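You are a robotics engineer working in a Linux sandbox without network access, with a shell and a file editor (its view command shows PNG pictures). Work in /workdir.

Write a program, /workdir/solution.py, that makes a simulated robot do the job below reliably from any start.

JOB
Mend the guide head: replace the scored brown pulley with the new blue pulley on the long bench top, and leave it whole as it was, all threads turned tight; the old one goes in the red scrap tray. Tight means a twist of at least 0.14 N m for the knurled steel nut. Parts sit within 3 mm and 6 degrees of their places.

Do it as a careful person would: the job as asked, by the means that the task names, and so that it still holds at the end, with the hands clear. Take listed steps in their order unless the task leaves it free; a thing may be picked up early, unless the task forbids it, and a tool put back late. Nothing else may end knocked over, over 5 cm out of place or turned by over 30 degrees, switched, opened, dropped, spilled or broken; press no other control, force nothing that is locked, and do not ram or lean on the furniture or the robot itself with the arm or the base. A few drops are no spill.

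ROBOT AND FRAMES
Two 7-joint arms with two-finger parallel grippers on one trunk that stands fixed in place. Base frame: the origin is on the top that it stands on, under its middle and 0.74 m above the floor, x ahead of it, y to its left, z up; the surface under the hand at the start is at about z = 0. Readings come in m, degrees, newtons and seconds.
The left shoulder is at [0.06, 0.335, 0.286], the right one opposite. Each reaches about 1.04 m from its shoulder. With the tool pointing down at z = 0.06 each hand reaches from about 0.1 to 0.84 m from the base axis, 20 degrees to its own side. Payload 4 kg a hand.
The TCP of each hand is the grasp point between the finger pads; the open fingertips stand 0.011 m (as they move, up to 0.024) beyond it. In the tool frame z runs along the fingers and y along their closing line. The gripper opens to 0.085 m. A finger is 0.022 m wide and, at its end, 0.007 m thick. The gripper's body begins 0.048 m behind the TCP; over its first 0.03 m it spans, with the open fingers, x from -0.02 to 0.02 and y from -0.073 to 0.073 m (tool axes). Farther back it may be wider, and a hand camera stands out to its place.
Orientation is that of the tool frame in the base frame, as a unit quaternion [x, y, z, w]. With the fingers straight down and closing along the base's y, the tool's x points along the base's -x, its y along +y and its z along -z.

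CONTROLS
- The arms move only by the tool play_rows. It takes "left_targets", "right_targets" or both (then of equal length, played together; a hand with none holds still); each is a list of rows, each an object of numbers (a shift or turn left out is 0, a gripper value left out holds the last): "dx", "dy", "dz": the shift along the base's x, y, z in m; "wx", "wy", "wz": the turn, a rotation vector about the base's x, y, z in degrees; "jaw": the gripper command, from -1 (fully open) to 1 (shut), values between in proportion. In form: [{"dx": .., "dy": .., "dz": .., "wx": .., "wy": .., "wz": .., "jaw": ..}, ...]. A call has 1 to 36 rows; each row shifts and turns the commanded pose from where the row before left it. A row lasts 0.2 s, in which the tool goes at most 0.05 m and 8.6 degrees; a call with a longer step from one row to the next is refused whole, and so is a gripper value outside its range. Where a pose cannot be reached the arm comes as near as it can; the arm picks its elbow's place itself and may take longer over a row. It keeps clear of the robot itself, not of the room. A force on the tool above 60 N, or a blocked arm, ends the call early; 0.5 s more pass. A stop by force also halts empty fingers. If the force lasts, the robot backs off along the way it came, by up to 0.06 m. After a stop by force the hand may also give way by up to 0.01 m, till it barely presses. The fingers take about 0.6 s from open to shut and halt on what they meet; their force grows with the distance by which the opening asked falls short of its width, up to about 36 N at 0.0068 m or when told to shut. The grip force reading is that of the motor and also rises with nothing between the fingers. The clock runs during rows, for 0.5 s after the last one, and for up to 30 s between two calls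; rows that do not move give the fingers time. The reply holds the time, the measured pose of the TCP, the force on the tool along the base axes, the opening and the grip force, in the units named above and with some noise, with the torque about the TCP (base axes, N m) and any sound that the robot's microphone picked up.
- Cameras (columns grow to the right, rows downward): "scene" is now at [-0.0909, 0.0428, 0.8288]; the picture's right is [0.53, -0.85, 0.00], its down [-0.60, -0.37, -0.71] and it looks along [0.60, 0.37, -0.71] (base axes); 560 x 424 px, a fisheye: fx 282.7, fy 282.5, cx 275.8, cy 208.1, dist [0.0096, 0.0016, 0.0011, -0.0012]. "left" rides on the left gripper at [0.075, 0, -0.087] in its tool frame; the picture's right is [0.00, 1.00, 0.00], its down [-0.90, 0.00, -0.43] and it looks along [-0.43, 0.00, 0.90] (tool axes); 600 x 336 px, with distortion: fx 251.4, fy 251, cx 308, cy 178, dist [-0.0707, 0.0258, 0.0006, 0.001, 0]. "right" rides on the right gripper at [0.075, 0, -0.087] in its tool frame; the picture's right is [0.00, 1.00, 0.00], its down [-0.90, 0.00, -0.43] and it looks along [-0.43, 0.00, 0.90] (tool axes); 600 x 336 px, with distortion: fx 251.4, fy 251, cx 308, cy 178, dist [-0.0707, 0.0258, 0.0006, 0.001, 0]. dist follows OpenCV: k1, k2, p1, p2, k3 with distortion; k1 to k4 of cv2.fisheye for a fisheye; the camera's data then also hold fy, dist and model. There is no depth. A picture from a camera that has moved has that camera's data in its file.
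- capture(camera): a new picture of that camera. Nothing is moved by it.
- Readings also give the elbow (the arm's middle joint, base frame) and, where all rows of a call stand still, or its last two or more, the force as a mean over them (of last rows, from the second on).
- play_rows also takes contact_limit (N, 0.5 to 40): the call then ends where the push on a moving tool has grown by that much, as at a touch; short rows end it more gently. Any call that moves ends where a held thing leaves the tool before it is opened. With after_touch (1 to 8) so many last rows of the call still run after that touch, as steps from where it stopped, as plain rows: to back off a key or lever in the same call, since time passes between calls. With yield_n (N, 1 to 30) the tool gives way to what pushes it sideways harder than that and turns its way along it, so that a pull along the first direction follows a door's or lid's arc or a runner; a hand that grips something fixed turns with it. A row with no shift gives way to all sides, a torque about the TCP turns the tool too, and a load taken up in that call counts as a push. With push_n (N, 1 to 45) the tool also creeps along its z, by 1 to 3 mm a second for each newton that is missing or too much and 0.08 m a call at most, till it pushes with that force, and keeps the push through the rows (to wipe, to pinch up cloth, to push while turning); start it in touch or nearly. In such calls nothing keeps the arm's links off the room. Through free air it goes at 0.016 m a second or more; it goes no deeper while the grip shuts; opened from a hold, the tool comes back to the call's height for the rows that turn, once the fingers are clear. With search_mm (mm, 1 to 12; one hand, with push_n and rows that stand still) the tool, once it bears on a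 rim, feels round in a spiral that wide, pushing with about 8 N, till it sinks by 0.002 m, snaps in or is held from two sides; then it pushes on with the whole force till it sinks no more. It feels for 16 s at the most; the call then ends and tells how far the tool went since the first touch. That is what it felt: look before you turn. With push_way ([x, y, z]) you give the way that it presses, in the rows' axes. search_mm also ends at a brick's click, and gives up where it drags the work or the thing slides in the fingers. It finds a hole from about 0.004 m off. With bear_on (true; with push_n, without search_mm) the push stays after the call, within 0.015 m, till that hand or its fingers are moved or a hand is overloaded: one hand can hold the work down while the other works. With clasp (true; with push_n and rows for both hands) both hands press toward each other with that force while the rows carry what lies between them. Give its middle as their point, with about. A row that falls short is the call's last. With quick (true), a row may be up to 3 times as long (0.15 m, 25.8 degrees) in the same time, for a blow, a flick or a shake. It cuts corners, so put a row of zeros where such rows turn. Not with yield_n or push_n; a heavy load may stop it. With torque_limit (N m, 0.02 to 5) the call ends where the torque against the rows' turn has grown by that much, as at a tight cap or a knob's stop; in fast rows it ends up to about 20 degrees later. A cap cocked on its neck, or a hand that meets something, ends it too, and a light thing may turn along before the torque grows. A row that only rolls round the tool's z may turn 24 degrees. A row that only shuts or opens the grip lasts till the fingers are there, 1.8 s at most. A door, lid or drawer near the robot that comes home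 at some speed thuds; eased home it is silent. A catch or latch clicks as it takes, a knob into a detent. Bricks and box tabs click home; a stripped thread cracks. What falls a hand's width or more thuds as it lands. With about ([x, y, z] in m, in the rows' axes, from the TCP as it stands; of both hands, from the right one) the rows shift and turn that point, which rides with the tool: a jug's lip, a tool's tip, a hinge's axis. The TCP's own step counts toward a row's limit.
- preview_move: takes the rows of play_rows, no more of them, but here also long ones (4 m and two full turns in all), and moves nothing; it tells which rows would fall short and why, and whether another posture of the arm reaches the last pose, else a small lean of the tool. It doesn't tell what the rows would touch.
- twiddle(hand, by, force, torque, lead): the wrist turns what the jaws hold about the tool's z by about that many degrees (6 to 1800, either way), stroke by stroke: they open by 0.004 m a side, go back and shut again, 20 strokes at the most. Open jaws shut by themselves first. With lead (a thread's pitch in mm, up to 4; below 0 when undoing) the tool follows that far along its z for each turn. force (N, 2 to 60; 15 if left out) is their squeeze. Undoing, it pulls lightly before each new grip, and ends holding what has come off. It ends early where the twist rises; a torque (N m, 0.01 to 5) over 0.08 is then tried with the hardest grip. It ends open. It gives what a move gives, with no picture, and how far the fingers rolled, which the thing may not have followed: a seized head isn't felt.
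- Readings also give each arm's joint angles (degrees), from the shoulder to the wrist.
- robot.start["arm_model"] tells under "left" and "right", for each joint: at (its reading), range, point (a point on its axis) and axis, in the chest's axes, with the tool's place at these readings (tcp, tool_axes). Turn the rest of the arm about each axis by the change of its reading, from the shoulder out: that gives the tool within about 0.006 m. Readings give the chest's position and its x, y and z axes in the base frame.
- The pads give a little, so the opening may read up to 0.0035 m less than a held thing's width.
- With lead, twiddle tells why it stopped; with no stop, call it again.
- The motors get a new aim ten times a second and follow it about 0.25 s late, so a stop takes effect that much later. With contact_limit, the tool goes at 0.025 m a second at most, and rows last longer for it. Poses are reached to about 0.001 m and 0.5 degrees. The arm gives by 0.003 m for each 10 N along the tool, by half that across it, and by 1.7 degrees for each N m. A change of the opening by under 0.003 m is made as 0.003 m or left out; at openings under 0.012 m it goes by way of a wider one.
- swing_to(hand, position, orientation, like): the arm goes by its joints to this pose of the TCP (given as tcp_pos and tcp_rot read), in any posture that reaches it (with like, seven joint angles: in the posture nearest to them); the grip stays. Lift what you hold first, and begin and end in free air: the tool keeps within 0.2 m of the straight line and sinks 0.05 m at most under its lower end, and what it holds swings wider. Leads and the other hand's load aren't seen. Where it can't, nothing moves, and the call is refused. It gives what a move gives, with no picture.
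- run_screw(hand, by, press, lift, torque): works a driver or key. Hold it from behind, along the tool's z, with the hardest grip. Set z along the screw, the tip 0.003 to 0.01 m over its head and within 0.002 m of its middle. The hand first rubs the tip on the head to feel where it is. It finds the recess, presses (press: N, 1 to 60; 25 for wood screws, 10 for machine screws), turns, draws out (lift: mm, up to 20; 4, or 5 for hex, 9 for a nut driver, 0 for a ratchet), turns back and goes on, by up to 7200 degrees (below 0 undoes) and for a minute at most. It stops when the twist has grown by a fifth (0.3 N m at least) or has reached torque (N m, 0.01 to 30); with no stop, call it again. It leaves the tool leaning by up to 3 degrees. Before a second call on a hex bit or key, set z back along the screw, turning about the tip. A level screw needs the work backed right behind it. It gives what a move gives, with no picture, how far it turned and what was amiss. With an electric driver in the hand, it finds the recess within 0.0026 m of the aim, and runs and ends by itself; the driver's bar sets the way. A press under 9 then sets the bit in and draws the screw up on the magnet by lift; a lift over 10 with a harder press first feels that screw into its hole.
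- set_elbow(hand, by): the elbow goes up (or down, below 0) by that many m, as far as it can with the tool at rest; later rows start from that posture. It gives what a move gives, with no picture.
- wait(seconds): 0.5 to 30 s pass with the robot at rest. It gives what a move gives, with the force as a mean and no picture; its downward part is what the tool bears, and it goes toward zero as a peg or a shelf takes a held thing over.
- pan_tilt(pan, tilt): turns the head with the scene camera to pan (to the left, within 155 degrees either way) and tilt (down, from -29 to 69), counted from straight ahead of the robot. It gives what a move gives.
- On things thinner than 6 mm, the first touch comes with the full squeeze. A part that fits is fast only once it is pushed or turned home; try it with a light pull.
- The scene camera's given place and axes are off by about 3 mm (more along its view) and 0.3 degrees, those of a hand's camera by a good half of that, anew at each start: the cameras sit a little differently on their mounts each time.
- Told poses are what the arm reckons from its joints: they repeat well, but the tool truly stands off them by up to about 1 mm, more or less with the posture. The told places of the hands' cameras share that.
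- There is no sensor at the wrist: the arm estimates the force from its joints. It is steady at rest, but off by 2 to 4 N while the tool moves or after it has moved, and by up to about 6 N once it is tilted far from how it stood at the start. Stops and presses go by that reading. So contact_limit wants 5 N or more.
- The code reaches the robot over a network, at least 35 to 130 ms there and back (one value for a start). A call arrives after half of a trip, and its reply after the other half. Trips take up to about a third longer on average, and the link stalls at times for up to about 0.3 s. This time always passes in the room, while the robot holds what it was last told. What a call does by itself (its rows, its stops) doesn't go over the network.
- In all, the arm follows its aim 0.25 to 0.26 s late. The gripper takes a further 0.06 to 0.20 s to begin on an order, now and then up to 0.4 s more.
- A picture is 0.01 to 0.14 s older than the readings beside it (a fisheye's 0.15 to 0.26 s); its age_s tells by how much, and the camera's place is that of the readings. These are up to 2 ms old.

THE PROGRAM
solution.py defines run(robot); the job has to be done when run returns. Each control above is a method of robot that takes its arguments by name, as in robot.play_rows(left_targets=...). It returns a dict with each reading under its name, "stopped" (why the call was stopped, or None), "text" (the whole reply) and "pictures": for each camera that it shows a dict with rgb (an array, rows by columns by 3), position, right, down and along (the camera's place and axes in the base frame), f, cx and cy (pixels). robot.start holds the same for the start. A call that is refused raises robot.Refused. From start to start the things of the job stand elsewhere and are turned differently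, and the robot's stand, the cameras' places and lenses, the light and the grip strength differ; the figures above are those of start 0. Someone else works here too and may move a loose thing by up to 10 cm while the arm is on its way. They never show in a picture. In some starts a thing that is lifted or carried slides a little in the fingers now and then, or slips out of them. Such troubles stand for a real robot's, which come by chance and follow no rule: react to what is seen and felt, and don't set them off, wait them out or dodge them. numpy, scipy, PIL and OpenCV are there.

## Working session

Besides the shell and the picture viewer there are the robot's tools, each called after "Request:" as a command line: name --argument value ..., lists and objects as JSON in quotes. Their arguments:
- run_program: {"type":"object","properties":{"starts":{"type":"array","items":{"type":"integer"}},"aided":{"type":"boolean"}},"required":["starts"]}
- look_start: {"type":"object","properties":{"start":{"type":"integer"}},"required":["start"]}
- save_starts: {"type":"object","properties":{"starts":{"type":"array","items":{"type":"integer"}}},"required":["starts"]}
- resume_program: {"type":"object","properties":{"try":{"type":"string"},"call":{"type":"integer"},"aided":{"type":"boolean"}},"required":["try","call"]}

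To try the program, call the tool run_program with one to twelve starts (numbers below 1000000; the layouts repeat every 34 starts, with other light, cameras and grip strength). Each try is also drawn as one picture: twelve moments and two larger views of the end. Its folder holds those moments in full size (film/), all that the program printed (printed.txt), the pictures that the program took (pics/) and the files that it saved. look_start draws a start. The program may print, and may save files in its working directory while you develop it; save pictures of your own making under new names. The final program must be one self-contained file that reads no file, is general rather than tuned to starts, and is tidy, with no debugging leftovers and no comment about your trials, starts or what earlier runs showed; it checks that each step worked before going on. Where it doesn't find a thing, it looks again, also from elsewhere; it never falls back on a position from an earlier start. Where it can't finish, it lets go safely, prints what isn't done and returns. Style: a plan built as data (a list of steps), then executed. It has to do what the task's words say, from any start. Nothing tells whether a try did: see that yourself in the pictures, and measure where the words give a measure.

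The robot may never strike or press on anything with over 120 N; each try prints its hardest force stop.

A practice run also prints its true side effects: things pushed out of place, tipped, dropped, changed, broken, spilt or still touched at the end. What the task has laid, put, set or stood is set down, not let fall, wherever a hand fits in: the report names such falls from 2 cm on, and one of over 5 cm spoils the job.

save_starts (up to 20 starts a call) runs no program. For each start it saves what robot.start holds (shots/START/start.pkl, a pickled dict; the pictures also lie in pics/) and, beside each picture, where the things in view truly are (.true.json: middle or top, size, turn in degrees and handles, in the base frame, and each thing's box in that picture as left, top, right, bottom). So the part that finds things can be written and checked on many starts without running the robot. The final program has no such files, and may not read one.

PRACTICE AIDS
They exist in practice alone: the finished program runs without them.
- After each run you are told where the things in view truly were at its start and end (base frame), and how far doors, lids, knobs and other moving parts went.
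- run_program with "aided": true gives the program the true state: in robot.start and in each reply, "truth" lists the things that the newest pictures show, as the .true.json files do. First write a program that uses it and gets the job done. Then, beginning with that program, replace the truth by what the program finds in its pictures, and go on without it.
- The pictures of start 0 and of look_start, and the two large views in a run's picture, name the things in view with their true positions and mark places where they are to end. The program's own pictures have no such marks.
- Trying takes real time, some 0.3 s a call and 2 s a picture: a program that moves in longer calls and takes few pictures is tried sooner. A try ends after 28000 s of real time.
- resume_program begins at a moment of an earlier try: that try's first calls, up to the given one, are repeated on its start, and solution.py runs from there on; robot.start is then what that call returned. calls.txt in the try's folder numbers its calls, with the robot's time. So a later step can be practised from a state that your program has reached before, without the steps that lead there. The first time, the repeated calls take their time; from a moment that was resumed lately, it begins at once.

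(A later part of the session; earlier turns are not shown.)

```bash
cd /workdir; cat src/f_job.py
```

```text
# -------------------------------------------------------------------------------- the job

ABOVE_AXLES = 0.096     # height of a part's underside when it is brought over its axle
STIFF = 0.3             # N m, the rise of torque that ends a long stroke
TIGHT = 0.14 + 0.04     # N m, what is asked and a margin for the measurement
OFF_THE_NUT = NUT.width + 0.011     # the opening for the way back between two strokes
ATTEMPTS = 6


def turning(start, by, axis, lead):
    """Poses that turn the tool about a thread's axis and follow its lead."""
    count = int(np.ceil(abs(by) / (8 if abs(start.lean) > 1 else 23)))
    return [start.turned(angle, axis).raised(lead * angle / 360)
            for angle in np.linspace(0, by, count + 1)]


class Job:
    """The steps of the plan. Each checks its result and may be begun anew after a Trouble."""

    def __init__(self, robot):
        self.faults = (Trouble, robot.Refused, ValueError, cv2.error)
        self.arm, self.right_arm, self.bench = Arm(robot, 'left'), Arm(robot, 'right'), Bench()
        self.hand = Hand(self.arm, self.bench)
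        self.eyes = Eyes(robot, self.hand)

    # -- what the steps share

    def fetch(self, part, leans=LEANS):
        """Pick a part up from wherever it is."""
        sought = part.state == 'lost'
        if sought:
            self.eyes.search(part)
        trusted = sought and part.tilt > 1      # a single view often fails on a toppled part
        for _ in range(3):
            grip = self.hand.reach_for(part, self.hand.grips(part, leans))
            centre, axes = part.centre, part.axes
            if part.state == 'loose' and not self.eyes.check(part) and not trusted:
                part.state = 'lost'
                raise Trouble(f'the {part.name} is not where it was')
            if apart(centre, part.centre) < 0.003:
                break
        turn = bearing((part.axes @ axes.T)[:, 0])
        grip = replace(grip, pose=grip.pose.turned(turn, centre).shifted(part.centre - centre))
        self.hand.close_on(part, grip)
        self.hand.take_up(part, grip)

    def pick_up(self, part, leans):
        """Grip a part squarely at one of these leans, if need be by way of a better place."""
        for _ in range(5):
            self.fetch(part, leans)
            grip = self.hand.grip
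            if grip.plain and grip.pose.lean in leans:
                return
            if grip.tilt > part.tilt - 45:      # this grip does not right it: that was a bad place
                self.hand.mishaps.append(grip.pose)
            self.hand.park()
        raise Trouble(f'the {part.name} cannot be gripped squarely')

    def fitting_leans(self, part):
        """The slight leans at which there is room to put a part on its axle."""
        grips = self.hand.grips(self.bench.seated(part), ceiling=3.5)
        return {grip.pose.lean for grip in grips if abs(grip.pose.lean) <= 10}

    def best_poses(self, centre, yaws):
        """The poses that bring the held part to this place, those with the most room first."""
        solids, opening = self.bench.everything(), self.hand.grip.width + PLAY
        options = [(abs(yaw - self.bench.yaw + 180) / 100, self.hand.pose_for(centre, yaw))
                   for yaw in yaws]
        return best_first(options, lambda pose: self.hand.hazard(pose, opening, solids))

    def put_on(self, part, poses):
        """Bring the held part over its axle and lower it till it rests."""
        pose = self.hand.approach(poses, ABOVE_AXLES - part.kind.seat - part.kind.proud)
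        above = self.hand.lower_to(pose, 8)
        if above is not None and above > 0.004:
            self.arm.play([self.arm.pose] * 3, push_n=10, search_mm=5)
            self.hand.check_hold()
            felt = self.arm.pose
            above = self.hand.lower_to(replace(felt, at=level(felt.at, pose.at[2])), 8)
        if above is not None and above > 0.004:
            raise Trouble(f'the {part.name} did not go on')

    def leave_fitted(self, part):
        """Let go of a part on its axle, and see that it is there."""
        self.hand.part = None
        self.hand.withdraw()
        seat = self.bench.seat_of(part)
        part.state, part.centre, part.axes = 'fitted', seat, self.bench.axes
        if not self.eyes.check(part, 0.003) or apart(part.centre, seat) > 0.003:
            part.state = 'lost'
            raise Trouble(f'the {part.name} is not on its axle')
        part.centre, part.axes = seat, self.bench.axes

    def stroke_for(self, nut):
        """The grip at the low end of the widest stroke that there is room for, and its sweep."""
        seated = self.bench.seated(nut)
        solids, yaws, strokes = self.bench.surroundings(), np.arange(-330.0, 0.0, 10.0), []
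        for lean in (0, 5, -5, 10, -10):
            grips = [grip_on(seated, yaw, lean) for yaw in yaws]
            rooms = [self.hand.room([grip.pose], grip.width + PLAY, solids)
                     if grip.pose.in_reach(140) else 0.0 for grip in grips]
            for count in (14, 12, 10, 8, 6):
                for first in range(len(yaws) - count):
                    room, middle = min(rooms[first:first + count + 1]), yaws[first] + 5 * count
                    askew = abs(middle - self.bench.yaw + 180)
                    worth = count + 300 * room - abs(lean) / 2 - askew / 50
                    strokes += [(worth, grips[first], 10.0 * count)] if room > 0.002 else []
        if not strokes:
            raise Trouble(f'there is no room to turn the {nut.name}')
        return max(strokes, key=lambda stroke: stroke[0])[1:]

    def twist(self, start, axis):
        """Turn the gripped nut on a little, open the fingers, and tell what twist it bore.

        The arm's torque reading shifts as it moves, so only the drop on letting go counts.
        """
        self.arm.play(line(start, start.turned(-24, axis), 0.01))
        loaded = self.arm.read('torque')[2]
        self.arm.set_jaws(OFF_THE_NUT)
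        return loaded - self.arm.read('torque')[2]

    def recover(self):
        """After a Trouble: set down what is held, or else draw the hand back."""
        for _ in range(3):
            try:
                if self.hand.part:
                    self.hand.grip = replace(self.hand.grip, plain=False)
                    self.hand.lift_clear()
                    self.hand.park()
                elif self.arm.at[2] < 0.15:
                    self.hand.withdraw()
                return
            except self.faults as fault:
                print(fault)
        if self.hand.part:
            self.hand.mishaps.append(self.hand.grip.pose)
            self.hand.lower_to(replace(self.arm.pose, at=level(self.arm.at)), 6)
        if self.hand.part:
            self.hand.let_go('lost')

    # -- the steps

    def clear_right_arm(self, _):
        arm, place = self.right_arm, RIGHT_HAND.foot + 0.03 * UP
        arm.move(replace(arm.pose, at=place))
        if np.linalg.norm(arm.at - place) > 0.05:
            arm.resume()
            raise Trouble('the right arm did not get out of the way')

    def survey(self, part):
        """Find the head, what stands about it, and the new part."""
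        views = self.eyes.survey_head()
        pairs = self.eyes.survey_leaflet()
        self.eyes.calibrate()
        if self.bench.leaflet:
            self.bench.leaflet = find_leaflet(pairs, self.bench.centre) or self.bench.leaflet
        self.eyes.search_tray(views)
        self.eyes.search(part, views)

    def take_off(self, part):
        """Draw a part off its axle and stand it on the bench."""
        self.pick_up(part, LEANS)
        self.hand.park()

    def unscrew(self, nut):
        """Turn a nut stroke by stroke under a light pull till it comes free; then set it aside."""
        if nut.state != 'fitted':
            return self.take_off(nut)
        arm, axis = self.arm, self.bench.seat_of(nut)
        grip, sweep = self.stroke_for(nut)
        self.hand.close_on(nut, self.hand.reach_for(nut, [grip]))
        for turns in np.arange(0, THREAD_TURNS + 3, sweep / 360):
            held = grip.pose.raised(PITCH * min(turns, THREAD_TURNS))
            if turns:
                arm.play(turning(held.turned(sweep, axis), -sweep, axis, 0), OFF_THE_NUT)
            way = turning(held.raised(0.003), sweep, axis, PITCH)
            if arm.play(way + way[-1:] * 2, 0.0):
                raise Trouble(f'the hand was stopped while it turned the {nut.name}')
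            slack = arm.read('force')[2] > -6 and arm.at[2] > way[-1].at[2] - 0.0015
            if slack and not arm.move(way[-1].raised(0.008), 0.002, contact_limit=10):
                nut.centre = axis + (arm.pose.at[2] - grip.pose.at[2]) * UP
                self.hand.take_up(nut, grip)
                return self.hand.park()
        raise Trouble(f'the {nut.name} does not come off')

    def scrap(self, part):
        """Set a part down in the tray, which is looked at once more from right above."""
        bench = self.bench
        self.pick_up(part, LEANS)
        for _ in range(3):
            tray = bench.tray
            centre = tray.foot + (TRAY_FLOOR + part.kind.height / 2) * UP
            pose = self.hand.approach(self.best_poses(centre, YAWS), 0.11)
            bench.tray = find_tray([self.eyes.look()], centre) or tray
            if apart(bench.tray.foot, centre) < 0.01:
                break
        self.arm.move(pose.raised(0.045))
        above = self.hand.lower_to(pose, 5)
        if above is None or above > 0.008:
            raise Trouble(f'the {part.name} did not reach the bottom of the tray')
        self.hand.let_go('scrapped')

    def fit(self, part):
        """Slip a part over its axle, or over all three."""
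        self.pick_up(part, self.fitting_leans(part))
        yaws = self.bench.yaw - np.array([0, 180, 360]) if part.kind.oblong else YAWS
        self.put_on(part, self.best_poses(self.bench.rest_of(part), yaws))
        self.leave_fitted(part)

    def screw_on(self, nut):
        """Run a nut down its thread till it is measured as tight twice in a row."""
        if nut.state == 'fitted':
            self.unscrew(nut)
        arm, axis = self.arm, self.bench.seat_of(nut)
        grip, sweep = self.stroke_for(nut)
        top = grip.pose.turned(sweep, axis)
        self.pick_up(nut, [top.lean])
        self.put_on(nut, [self.hand.pose_for(self.bench.rest_of(nut), top.yaw)])
        self.hand.part, nut.state, nut.centre = None, 'fitted', axis
        turns, maybe_tight, proofs = 0.0, False, 0
        while proofs < 2 and turns < THREAD_TURNS + 4:
            held = top.raised(PITCH * max(THREAD_TURNS - turns, 0))
            if turns:
                back = top.yaw - arm.pose.yaw
                arm.play(turning(held.turned(-back, axis), back, axis, 0), OFF_THE_NUT)
                if arm.set_jaws(0.0) < 0.005:
                    break
            way = turning(held.raised(-0.001), -sweep, axis, PITCH)
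            if maybe_tight:
                maybe_tight = self.twist(way[0], axis) > TIGHT
                proofs = proofs + 1 if maybe_tight else 0
            else:
                stopped = arm.play(way, torque_limit=STIFF)
                maybe_tight = stopped or turns + sweep / 360 > THREAD_TURNS
            turns += max(top.yaw - arm.pose.yaw, 1) / 360
        if proofs < 2:
            nut.state = 'lost'
            raise Trouble(f'the {nut.name} did not catch its thread')
        if turns < THREAD_TURNS - 0.5:
            raise Trouble(f'the {nut.name} jammed before it was down')
        self.leave_fitted(nut)

    def press_on(self, cap):
        """Put the cap on and press it with the shut fingertips; it has to be heard to snap."""
        arm = self.arm
        self.pick_up(cap, [min(self.fitting_leans(cap), key=abs, default=0)])
        snaps = arm.snaps
        self.put_on(cap, self.best_poses(self.bench.rest_of(cap), YAWS))
        arm.play([arm.pose] * 10, push_n=25)
        self.leave_fitted(cap)
        top = Pose(self.bench.on_head(0, 0, CAP.seat + CAP.height + fingertip(0)), arm.pose.yaw)
        arm.play(line(arm.pose, top.raised(0.015), 0.03), 0.0)
        arm.move(top.raised(-0.004), 0.002, contact_limit=6)
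        arm.play([arm.pose] * 10, push_n=45)
        above = arm.at[2] - top.at[2]
        arm.move(top.raised(HOVER))
        if above > 0.003 or arm.snaps == snaps:
            raise Trouble('the cap did not snap home')

    def stand_clear(self, _):
        self.hand.go(self.arm.pose.raised(max(0.3 - self.arm.at[2], 0.0)), FULL_OPENING)


PLAN = [
    (Job.clear_right_arm, None, 'draw the right arm back'),
    (Job.survey, 'new pulley', 'find the head, the tray and the new pulley'),
    (Job.take_off, 'cap', 'pull the cap off'),
    (Job.unscrew, 'far nut', 'undo the far nut'),
    (Job.unscrew, 'near nut', 'undo the near nut'),
    (Job.take_off, 'bridge', 'lift the bridge off'),
    (Job.take_off, 'spacer', 'take the spacer off'),
    (Job.scrap, 'old pulley', 'put the scored pulley into the scrap tray'),
    (Job.fit, 'new pulley', 'fit the new pulley'),
    (Job.fit, 'spacer', 'fit the spacer'),
    (Job.fit, 'bridge', 'fit the bridge'),
    (Job.screw_on, 'near nut', 'tighten the near nut'),
    (Job.screw_on, 'far nut', 'tighten the far nut'),
    (Job.press_on, 'cap', 'press the cap home'),
]


def carry_out(job, action, name):
    """Do one step, anew after each Trouble; tells whether it got done."""
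    for _ in range(ATTEMPTS):
        try:
            action(job, job.bench.parts.get(name))
            return True
        except job.faults as fault:
            print(fault)
            job.recover()
    return False


def run(robot):
    job, left = Job(robot), list(PLAN)
    while left and carry_out(job, *left[0][:2]):
        left.pop(0)
    carry_out(job, Job.stand_clear, None)
    if left:
        print('Not done: ' + '; '.join(words for _, _, words in left))
    else:
        print('The guide head is mended.')
```

```bash
cd /workdir; ls runs/036_start183; grep -n 'J twist' runs/036_start183/log.txt | head -3; L=$(grep -n 'J twist' runs/036_start183/log.txt | head -1 | cut -d: -f1); sed -n "$((L-40)),$((L+60))p" runs/036_start183/log.txt | cut -c1-230
```

```text
calls.txt
film
film.png
log.txt
pics
pics.pkl
printed.txt
solution.py
329: J twist ([0.2862, 0.2992, 0.097] y-70 l0) -> 0.06 cpu0.0
337: J twist ([0.2862, 0.2992, 0.097] y-70 l0) -> 0.13 cpu0.0
345: J twist ([0.2862, 0.2992, 0.097] y-70 l0) -> 0.23 cpu0.0
   240 t498.4 n9 [0.2863, 0.2986, 0.1037] y-69.7 l-0.3 F [-0.1, -0.2, -0.9] Tz 0.06 w 0.0352 0.1 j [9, 12, 2, 142, -1, 26, -116] el 0.6971 sag-0.00   
   241 t499.6 n1 [0.2865, 0.2986, 0.1037] y-69.9 l-0.1 F [0.5, -0.2, -0.9] Tz 0.04 w 0.025 42.4 j [9, 12, 2, 142, -1, 26, -116] el 0.6971 sag-0.00   
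   242 t502.3 n8 [0.2847, 0.3, 0.1032] y-210.2 l0.1 F [-5.6, 1.7, 3.9] Tz 0.01 w 0.025 42.2 j [-48, 37, -79, 140, 55, 46, -42] el 0.627 sag0.07  {'torque_limit': 0.3} 
   243 t505.6 n9 [0.2854, 0.2985, 0.1038] y-69.9 l-0.2 F [0.1, 1.4, -0.5] Tz 0.11 w 0.0355 0.0 j [6, 12, -1, 142, 0, 26, -118] el 0.6971 sag-0.00   
   244 t506.6 n1 [0.286, 0.2994, 0.1035] y-70.0 l-0.2 F [1.0, 1.5, -0.4] Tz 0.1 w 0.025 42.7 j [6, 13, -2, 142, 0, 25, -118] el 0.696 sag0.00   
   245 t509.1 n8 [0.2856, 0.2993, 0.103] y-210.0 l0.1 F [-2.0, 0.4, 3.4] Tz 0.04 w 0.025 42.0 j [-48, 38, -80, 140, 56, 48, -44] el 0.6202 sag0.08  {'torque_limit': 0.3} 
   246 t512.6 n9 [0.2864, 0.2994, 0.1029] y-69.8 l0.1 F [-0.5, 0.2, 0.2] Tz -0.14 w 0.0355 0.1 j [21, 13, 16, 142, -8, 26, -108] el 0.696 sag0.00   
   247 t513.6 n1 [0.2863, 0.2992, 0.1028] y-69.8 l0.1 F [-0.2, -0.3, 0.5] Tz -0.11 w 0.0243 42.4 j [21, 13, 16, 142, -8, 26, -108] el 0.696 sag0.00   
   248 t516.8 n8 [0.2854, 0.2993, 0.1025] y-210.1 l0.1 F [-3.0, 1.9, 5.0] Tz 0.0 w 0.0243 43.2 j [-48, 38, -80, 140, 56, 48, -44] el 0.62 sag0.08  {'torque_limit': 0.3} 
   249 t520.0 n9 [0.2865, 0.2988, 0.1021] y-69.6 l-0.1 F [0.2, 0.6, -0.3] Tz 0.12 w 0.0352 0.0 j [22, 13, 17, 142, -9, 26, -108] el 0.696 sag-0.00   
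   250 t521.2 n1 [0.2864, 0.2989, 0.102] y-69.9 l-0.0 F [0.1, 0.2, -0.1] Tz 0.15 w 0.025 42.6 j [22, 13, 17, 142, -9, 26, -108] el 0.696 sag-0.00   
   251 t523.6 n8 [0.2847, 0.2996, 0.1018] y-209.7 l0.1 F [-4.1, 1.5, 4.1] Tz -0.03 w 0.025 42.3 j [-48, 39, -80, 141, 56, 48, -45] el 0.618 sag0.08  {'torque_limit': 0.3} 
   252 t526.8 n9 [0.2862, 0.2989, 0.1015] y-69.8 l0.1 F [-0.7, 1.1, 1.0] Tz 0.01 w 0.0355 0.0 j [21, 13, 16, 142, -8, 26, -108] el 0.695 sag0.00   
   253 t528.0 n1 [0.2865, 0.299, 0.1016] y-69.9 l0.2 F [0.6, 1.5, 1.1] Tz 0.03 w 0.025 42.7 j [21, 13, 16, 142, -8, 26, -108] el 0.695 sag0.00   
   254 t530.3 n8 [0.285, 0.2995, 0.1014] y-209.8 l0.1 F [-3.9, 2.2, 4.7] Tz 0.05 w 0.025 42.3 j [-48, 39, -80, 141, 57, 48, -46] el 0.6172 sag0.08  {'torque_limit': 0.3} 
   255 t533.5 n9 [0.2866, 0.2983, 0.1013] y-69.6 l-0.1 F [-0.1, 1.7, 0.4] Tz 0.06 w 0.0355 0.1 j [21, 13, 16, 142, -8, 25, -108] el 0.695 sag0.00   
   256 t534.5 n1 [0.2863, 0.2993, 0.101] y-70.2 l-0.0 F [-0.7, 2.9, 1.0] Tz 0.11 w 0.0243 42.8 j [21, 13, 16, 142, -8, 25, -108] el 0.695 sag0.00   
   257 t536.8 n8 [0.2853, 0.2994, 0.1009] y-210.0 l0.2 F [-2.5, 2.2, 3.8] Tz 0.13 w 0.0243 42.8 j [-48, 39, -81, 141, 57, 48, -46] el 0.615 sag0.08  {'torque_limit': 0.3} 
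   258 t540.0 n9 [0.2859, 0.2992, 0.1006] y-69.7 l0.0 F [0.0, 1.6, 0.4] Tz 0.1 w 0.0352 0.0 j [21, 13, 16, 142, -8, 25, -108] el 0.6948 sag0.00   
   259 t541.4 n1 [0.2862, 0.2992, 0.1007] y-69.9 l0.0 F [0.9, 1.8, 0.5] Tz 0.1 w 0.025 43.2 j [21, 13, 16, 142, -8, 25, -108] el 0.6948 sag0.00   
   260 t543.8 n8 [0.2853, 0.2995, 0.1005] y-210.3 l0.1 F [-2.6, 0.5, 2.6] Tz 0.06 w 0.025 42.5 j [-48, 40, -81, 141, 57, 49, -46] el 0.6139 sag0.08  {'torque_limit': 0.3} 
   261 t547.2 n9 [0.2858, 0.2986, 0.1001] y-69.8 l-0.2 F [-1.1, 2.3, 0.3] Tz 0.05 w 0.0355 0.1 j [20, 13, 15, 143, -8, 25, -108] el 0.6951 sag0.00   
   262 t548.2 n1 [0.2861, 0.2995, 0.1003] y-70.0 l-0.2 F [-0.6, 3.6, 0.5] Tz 0.0 w 0.025 43.3 j [20, 13, 15, 143, -8, 25, -108] el 0.6951 sag0.00   
   263 t551.4 n8 [0.2856, 0.2992, 0.1] y-210.3 l0.0 F [-3.6, 0.9, 3.2] Tz 0.03 w 0.025 42.6 j [-48, 40, -81, 140, 58, 49, -46] el 0.6111 sag0.08  {'torque_limit': 0.3} 
   264 t554.6 n9 [0.2864, 0.2984, 0.0998] y-69.8 l-0.1 F [-0.3, 1.2, 0.1] Tz -0.01 w 0.0355 0.1 j [20, 13, 15, 142, -8, 25, -108] el 0.6948 sag0.00   
   265 t555.6 n1 [0.2864, 0.2984, 0.0999] y-69.9 l-0.1 F [0.3, 1.2, 0.2] Tz 0.01 w 0.0243 42.1 j [20, 13, 15, 142, -8, 25, -108] el 0.6948 sag0.00   
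   266 t558.2 n8 [0.2845, 0.2998, 0.0997] y-210.1 l-0.0 F [-4.0, 2.1, 7.7] Tz -0.07 w 0.0243 43.3 j [-48, 40, -81, 141, 58, 49, -47] el 0.6102 sag0.09  {'torque_limit': 0.3} 
   267 t561.4 n9 [0.2864, 0.2984, 0.0997] y-69.5 l0.1 F [-1.2, 1.3, -0.2] Tz 0.21 w 0.0352 0.0 j [20, 13, 15, 142, -8, 25, -110] el 0.695 sag-0.00   
   268 t562.6 n1 [0.2862, 0.2989, 0.0997] y-70.3 l0.2 F [1.0, 1.9, -0.1] Tz 0.23 w 0.025 43.0 j [20, 13, 14, 143, -7, 25, -109] el 0.6949 sag0.00   
   269 t565.0 n8 [0.2851, 0.2996, 0.0994] y-209.9 l0.1 F [-2.6, 1.1, 6.8] Tz 0.05 w 0.025 42.8 j [-48, 41, -81, 141, 58, 49, -47] el 0.61 sag0.09  {'torque_limit': 0.3} 
   270 t568.1 n9 [0.2864, 0.2985, 0.0987] y-69.9 l-0.1 F [-0.8, 1.1, 0.4] Tz 0.06 w 0.0355 0.0 j [20, 14, 15, 143, -8, 24, -108] el 0.6951 sag-0.00   
   271 t569.1 n1 [0.2861, 0.2986, 0.0986] y-70.0 l-0.0 F [-0.9, 1.1, 0.6] Tz 0.05 w 0.025 42.4 j [20, 14, 14, 143, -8, 24, -108] el 0.695 sag-0.00   
   272 t571.9 n8 [0.285, 0.2996, 0.0985] y-210.1 l0.2 F [-3.0, 1.1, 4.4] Tz 0.08 w 0.025 42.6 j [-48, 41, -81, 141, 59, 50, -48] el 0.6081 sag0.09  {'torque_limit': 0.3} 
   273 t575.1 n9 [0.2864, 0.2987, 0.0986] y-69.9 l-0.2 F [-1.2, 1.4, 1.5] Tz -0.05 w 0.0355 0.1 j [20, 14, 15, 143, -9, 24, -108] el 0.6942 sag0.00   
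   274 t576.3 n1 [0.2863, 0.2989, 0.0987] y-70.1 l0.2 F [-0.7, 1.0, 1.1] Tz -0.04 w 0.024 42.8 j [20, 14, 15, 143, -8, 24, -109] el 0.695 sag-0.00   
   275 t578.1 n8 [0.2853, 0.2987, 0.0982] y-128.6 l0.2 F [-0.2, 1.3, 0.0] Tz 0.02 w 0.0243 42.3 j [-16, 16, -28, 142, 18, 25, -79] el 0.6909 sag0.00  {'torque_limit': 0.3} ['stopped in row 5 (left hand): the torque grew by the amo
   276 t580.0 n5 [0.2866, 0.2988, 0.0985] y-69.3 l-0.2 F [0.2, 1.5, 0.7] Tz 0.04 w 0.0352 0.1 j [20, 14, 15, 143, -9, 24, -108] el 0.6938 sag0.00   
   277 t581.0 n1 [0.2863, 0.2988, 0.0984] y-69.9 l-0.2 F [-0.5, 1.2, 0.9] Tz 0.08 w 0.0243 42.8 j [19, 14, 14, 143, -8, 24, -108] el 0.6941 sag0.00   
   278 t582.2 n3 [0.286, 0.2991, 0.0979] y-93.8 l0.2 F [-1.7, 1.0, 3.9] Tz 0.16 w 0.0243 42.7 j [15, 14, 8, 142, -4, 24, -89] el 0.6938 sag0.00   
   279 t583.2 n1 [0.2866, 0.299, 0.097] y-93.8 l0.2 F [-1.1, 0.8, 0.5] Tz 0.1 w 0.0352 0.1 j [15, 14, 8, 142, -5, 24, -89] el 0.694 sag0.00   
 J twist ([0.2862, 0.2992, 0.097] y-70 l0) -> 0.06 cpu0.0
   280 t584.6 n4 [0.2867, 0.2991, 0.0985] y-69.6 l0.1 F [-1.2, 0.3, -0.1] Tz -0.02 w 0.0352 0.1 j [20, 14, 15, 142, -8, 24, -108] el 0.694 sag0.00   
   281 t585.8 n1 [0.2863, 0.299, 0.0986] y-69.6 l0.1 F [-2.4, -0.7, 0.2] Tz 0.0 w 0.0243 42.8 j [20, 14, 15, 142, -8, 25, -108] el 0.694 sag0.00   
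   282 t586.9 n8 [0.2862, 0.2992, 0.0983] y-72.0 l0.2 F [-1.4, 1.7, 0.5] Tz 0.03 w 0.0243 43.1 j [18, 14, 12, 142, -7, 24, -108] el 0.6941 sag0.00  {'torque_limit': 0.3} ['stopped in row 3 (left hand): the torque grew by the amoun
   283 t588.3 n3 [0.2864, 0.2992, 0.0984] y-70.2 l0.2 F [-1.0, 1.2, 0.7] Tz -0.01 w 0.0352 0.1 j [18, 14, 13, 142, -7, 24, -109] el 0.694 sag0.00   
   284 t589.7 n1 [0.2863, 0.2992, 0.0984] y-70.2 l0.2 F [-1.4, 0.7, 0.8] Tz 0.0 w 0.0243 42.9 j [18, 14, 13, 142, -7, 24, -109] el 0.694 sag0.00   
   285 t590.9 n3 [0.286, 0.2991, 0.0978] y-94.2 l0.1 F [-1.0, 1.1, 4.6] Tz 0.17 w 0.0243 42.2 j [13, 14, 6, 142, -4, 24, -89] el 0.6941 sag0.00   
   286 t591.9 n1 [0.2865, 0.2989, 0.097] y-94.3 l0.1 F [-0.5, 0.8, 1.1] Tz 0.04 w 0.0352 0.0 j [13, 14, 6, 142, -4, 24, -89] el 0.694 sag0.00   
 J twist ([0.2862, 0.2992, 0.097] y-70 l0) -> 0.13 cpu0.0
   287 t593.3 n4 [0.2866, 0.2992, 0.0987] y-70.0 l0.0 F [0.1, 0.7, -0.3] Tz -0.02 w 0.0352 0.1 j [18, 14, 13, 142, -7, 24, -109] el 0.6939 sag0.00   
   288 t594.5 n1 [0.2862, 0.2991, 0.0987] y-70.0 l0.0 F [0.0, 0.7, -0.2] Tz 0.04 w 0.0243 42.8 j [18, 14, 13, 142, -7, 24, -109] el 0.6939 sag0.00   
   289 t595.6 n8 [0.2861, 0.2993, 0.0984] y-72.2 l0.0 F [0.7, 0.8, 0.8] Tz 0.03 w 0.025 42.9 j [18, 14, 12, 142, -7, 24, -107] el 0.694 sag0.00  {'torque_limit': 0.3} ['stopped in row 3 (left hand): the torque grew by the amount a
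   290 t597.2 n3 [0.2861, 0.2992, 0.0983] y-69.8 l-0.2 F [1.1, 0.7, 0.9] Tz 0.12 w 0.0355 0.0 j [18, 14, 13, 143, -8, 24, -109] el 0.6951 sag-0.00   
   291 t598.5 n1 [0.2861, 0.2992, 0.0982] y-69.8 l-0.2 F [0.9, 0.7, 1.1] Tz 0.12 w 0.025 42.6 j [18, 14, 13, 143, -8, 24, -109] el 0.6951 sag-0.00   
   292 t599.7 n3 [0.2861, 0.299, 0.0979] y-93.3 l-0.2 F [-0.3, 0.9, 2.8] Tz 0.25 w 0.024 42.6 j [13, 14, 7, 142, -4, 24, -89] el 0.695 sag-0.00   
   293 t600.9 n1 [0.2865, 0.299, 0.0972] y-93.9 l-0.2 F [0.2, 1.6, -0.1] Tz 0.02 w 0.0352 0.0 j [13, 14, 6, 142, -4, 24, -89] el 0.6941 sag0.00   
 J twist ([0.2862, 0.2992, 0.097] y-70 l0) -> 0.23 cpu0.0
   294 t602.3 n4 [0.2864, 0.2993, 0.0979] y-69.8 l-0.2 F [-0.5, 1.3, 0.1] Tz 0.1 w 0.0352 0.0 j [18, 14, 13, 143, -8, 24, -108] el 0.6939 sag0.00   
   295 t603.4 n1 [0.2862, 0.2992, 0.0981] y-69.6 l-0.2 F [-1.4, 0.6, 0.7] Tz 0.1 w 0.025 42.9 j [18, 14, 13, 143, -8, 24, -108] el 0.6939 sag0.00   
   296 t604.6 n3 [0.286, 0.2992, 0.0975] y-93.4 l-0.3 F [-1.2, 0.5, 3.3] Tz 0.11 w 0.0243 43.0 j [13, 14, 7, 142, -5, 24, -88] el 0.6939 sag0.00   
   297 t605.6 n1 [0.286, 0.2992, 0.0975] y-93.4 l-0.3 F [-0.2, 0.6, 0.3] Tz 0.05 w 0.0352 0.0 j [13, 14, 7, 142, -5, 24, -88] el 0.6939 sag0.00   
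 J twist ([0.2862, 0.2992, 0.097] y-70 l0) -> 0.06 cpu0.0
   298 t607.1 n4 [0.2868, 0.2993, 0.0979] y-69.5 l-0.1 F [-0.4, 1.3, -0.1] Tz 0.09 w 0.0352 0.1 j [19, 14, 14, 143, -8, 24, -109] el 0.694 sag0.00   
   299 t608.3 n1 [0.2863, 0.2991, 0.0981] y-69.5 l-0.1 F [-0.4, 1.2, -0.1] Tz 0.13 w 0.0243 43.1 j [19, 14, 14, 143, -8, 24, -109] el 0.694 sag0.00   
   300 t609.5 n8 [0.2863, 0.2991, 0.0978] y-72.0 l-0.2 F [0.5, 0.4, 0.0] Tz -0.18 w 0.025 42.6 j [18, 14, 13, 143, -8, 24, -106] el 0.6942 sag0.00  {'torque_limit': 0.3} ['stopped in row 3 (left hand): the torque grew by the amoun
   301 t611.0 n3 [0.2863, 0.2993, 0.0989] y-69.8 l-0.1 F [-0.3, 0.3, 0.4] Tz 0.06 w 0.0355 0.0 j [19, 14, 14, 143, -8, 24, -108] el 0.6948 sag0.00   
   302 t612.2 n1 [0.2864, 0.2992, 0.0976] y-69.8 l-0.2 F [-0.1, 0.0, 0.3] Tz 0.06 w 0.025 43.4 j [19, 14, 14, 143, -8, 24, -108] el 0.6941 sag0.00   
   303 t613.4 n3 [0.2862, 0.2992, 0.0976] y-93.2 l-0.2 F [-0.1, 1.2, 1.3] Tz 0.26 w 0.024 42.7 j [14, 14, 8, 142, -5, 24, -89] el 0.6939 sag0.00   
   304 t614.4 n1 [0.2863, 0.2992, 0.0976] y-93.7 l-0.2 F [0.2, 1.4, 0.9] Tz 0.09 w 0.0352 0.1 j [14, 14, 8, 142, -5, 24, -88] el 0.6939 sag0.00   
 J twist ([0.2862, 0.2992, 0.097] y-70 l0) -> 0.17 cpu0.0
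   305 t615.8 n4 [0.2866, 0.2993, 0.0985] y-69.4 l0.0 F [0.6, 1.4, 0.4] Tz -0.01 w 0.0352 0.0 j [19, 14, 14, 143, -8, 24, -108] el 0.6938 sag0.00   
   306 t617.0 n1 [0.2862, 0.2991, 0.0985] y-69.5 l-0.1 F [-0.1, 0.8, 1.9] Tz 0.07 w 0.0243 43.0 j [20, 14, 14, 143, -8, 24, -108] el 0.6952 sag-0.00   
   307 t618.2 n8 [0.2862, 0.299, 0.0982] y-76.5 l-0.1 F [0.3, 0.7, 0.9] Tz -0.09 w 0.025 42.5 j [15, 14, 10, 142, -6, 24, -104] el 0.6951 sag-0.00  {'torque_limit': 0.3} ['stopped in row 3 (left hand): the torque grew by the amoun
   308 t619.8 n3 [0.2862, 0.299, 0.0981] y-69.6 l-0.1 F [0.0, 1.1, 0.0] Tz 0.08 w 0.0355 0.2 j [17, 14, 12, 143, -7, 24, -110] el 0.695 sag-0.00   
   309 t621.0 n1 [0.2862, 0.299, 0.0981] y-69.6 l-0.1 F [0.4, 1.3, 0.2] Tz 0.08 w 0.025 42.8 j [17, 14, 11, 143, -7, 24, -110] el 0.695 sag-0.00   
   310 t622.2 n3 [0.2861, 0.2992, 0.0977] y-93.1 l-0.2 F [-0.8, 0.9, 3.2] Tz 0.31 w 0.0243 43.1 j [12, 14, 5, 142, -4, 24, -90] el 0.695 sag-0.00   
   311 t623.4 n1 [0.2859, 0.2993, 0.0965] y-93.6 l-0.2 F [-0.6, 1.2, 0.1] Tz 0.15 w 0.0352 0.0 j [12, 14, 5, 142, -4, 24, -90] el 0.6941 sag-0.00   
 J twist ([0.2862, 0.2992, 0.097] y-70 l0) -> 0.16 cpu0.0
   312 t624.9 n4 [0.286, 0.2991, 0.0982] y-69.6 l-0.2 F [-1.5, 1.7, 0.5] Tz 0.05 w 0.0352 0.1 j [17, 14, 12, 143, -7, 24, -110] el 0.6948 sag-0.00   
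   313 t625.9 n1 [0.2862, 0.2991, 0.0983] y-69.5 l-0.2 F [-1.2, 2.1, 0.6] Tz 0.08 w 0.0243 43.2 j [17, 14, 12, 143, -7, 24, -110] el 0.6948 sag-0.00   
   314 t627.4 n8 [0.2858, 0.2991, 0.0973] y-103.2 l-0.2 F [0.4, 1.8, 1.9] Tz 0.01 w 0.0243 42.6 j [-4, 14, -13, 142, 8, 24, -92] el 0.693 sag0.00  {'torque_limit': 0.3} ['stopped in row 4 (left hand): the torque grew by the amount
   315 t629.1 n4 [0.2867, 0.2998, 0.0983] y-69.8 l0.1 F [0.0, 0.8, 0.3] Tz 0.08 w 0.0352 0.1 j [5, 14, -3, 142, 2, 25, -119] el 0.694 sag0.00   
   316 t630.1 n1 [0.2863, 0.2997, 0.0981] y-69.8 l0.1 F [-1.2, 0.1, 0.4] Tz 0.17 w 0.0243 42.7 j [5, 14, -3, 142, 2, 25, -119] el 0.694 sag0.00   
   317 t631.5 n3 [0.286, 0.2994, 0.0975] y-93.9 l0.1 F [0.4, 1.5, -0.2] Tz 0.21 w 0.0243 43.1 j [0, 14, -9, 142, 6, 24, -100] el 0.6942 sag0.00   
   318 t632.5 n1 [0.286, 0.2994, 0.0975] y-93.9 l0.1 F [0.9, 1.4, -0.5] Tz 0.14 w 0.0352 0.0 j [0, 14, -9, 142, 6, 24, -100] el 0.6942 sag0.00   
 J twist ([0.2862, 0.2992, 0.097] y-70 l0) -> 0.07 cpu0.0
   319 t634.0 n4 [0.2869, 0.2993, 0.0982] y-69.8 l0.1 F [-0.5, 2.0, 0.8] Tz 0.09 w 0.0352 0.0 j [6, 14, -2, 142, 1, 24, -119] el 0.694 sag0.00   
   320 t635.2 n1 [0.2861, 0.2997, 0.0979] y-69.9 l0.1 F [-0.2, 2.3, 0.8] Tz 0.03 w 0.0243 43.6 j [6, 14, -2, 142, 1, 24, -119] el 0.694 sag0.00   
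   321 t636.3 n8 [0.2861, 0.2998, 0.0976] y-72.3 l0.0 F [-0.3, 1.7, -0.6] Tz -0.03 w 0.025 42.6 j [4, 14, -4, 142, 2, 24, -117] el 0.694 sag0.00  {'torque_limit': 0.3} ['stopped in row 3 (left hand): the torque grew by the amount 
   322 t637.7 n3 [0.2864, 0.2995, 0.0981] y-69.6 l0.1 F [-0.9, 1.0, -0.1] Tz 0.15 w 0.0355 0.1 j [5, 14, -3, 142, 2, 24, -120] el 0.6941 sag0.00   
   323 t638.7 n1 [0.2863, 0.2993, 0.0984] y-69.6 l0.0 F [-1.0, 0.8, 0.7] Tz 0.17 w 0.0243 42.4 j [5, 14, -3, 142, 2, 24, -120] el 0.695 sag-0.00   
   324 t639.9 n3 [0.2863, 0.2991, 0.0982] y-93.7 l0.2 F [-1.4, 1.4, 3.3] Tz 0.08 w 0.0243 42.5 j [0, 14, -9, 142, 5, 24, -100] el 0.6939 sag0.00   
   325 t641.1 n1 [0.2859, 0.299, 0.0967] y-93.8 l0.2 F [-0.7, 1.4, 0.0] Tz 0.02 w 0.0352 0.1 j [0, 14, -9, 142, 5, 24, -100] el 0.694 sag0.00   
 J twist ([0.2862, 0.2992, 0.097] y-70 l0) -> 0.06 cpu0.0
   326 t642.5 n4 [0.2864, 0.2994, 0.0984] y-69.6 l-0.1 F [-0.5, 1.2, -0.1] Tz -0.03 w 0.0352 0.1 j [6, 14, -2, 142, 1, 24, -119] el 0.695 sag-0.00   
   327 t643.7 n1 [0.2862, 0.2995, 0.0984] y-69.6 l-0.1 F [-0.8, 0.8, 0.1] Tz 0.0 w 0.0243 43.1 j [6, 14, -2, 142, 1, 24, -119] el 0.695 sag-0.00   
   328 t644.8 n8 [0.2862, 0.2995, 0.0982] y-71.2 l0.1 F [0.0, 1.3, -0.1] Tz -0.06 w 0.025 42.7 j [6, 14, -2, 142, 1, 24, -118] el 0.694 sag0.00  {'torque_limit': 0.3} ['stopped in row 3 (left hand): the torque grew by the amount a
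   329 t646.2 n3 [0.2861, 0.2995, 0.0981] y-70.2 l0.1 F [-0.6, 1.8, -0.2] Tz 0.03 w 0.0355 0.2 j [6, 14, -2, 142, 1, 24, -118] el 0.694 sag0.00   
   330 t647.2 n1 [0.2862, 0.2996, 0.0981] y-70.2 l0.1 F [-0.3, 1.9, 0.0] Tz 0.04 w 0.025 43.1 j [6, 14, -2, 142, 1, 24, -118] el 0.6942 sag0.00   
   331 t648.5 n3 [0.2863, 0.2994, 0.0977] y-93.6 l0.1 F [-0.3, 1.2, 3.2] Tz 0.35 w 0.024 42.8 j [1, 14, -8, 142, 5, 24, -99] el 0.6939 sag0.00   
   332 t649.5 n1 [0.286, 0.2995, 0.0967] y-94.1 l0.1 F [-0.1, 1.5, 0.0] Tz 0.15 w 0.0352 0.0 j [1, 14, -8, 142, 5, 24, -99] el 0.694 sag0.00   
```

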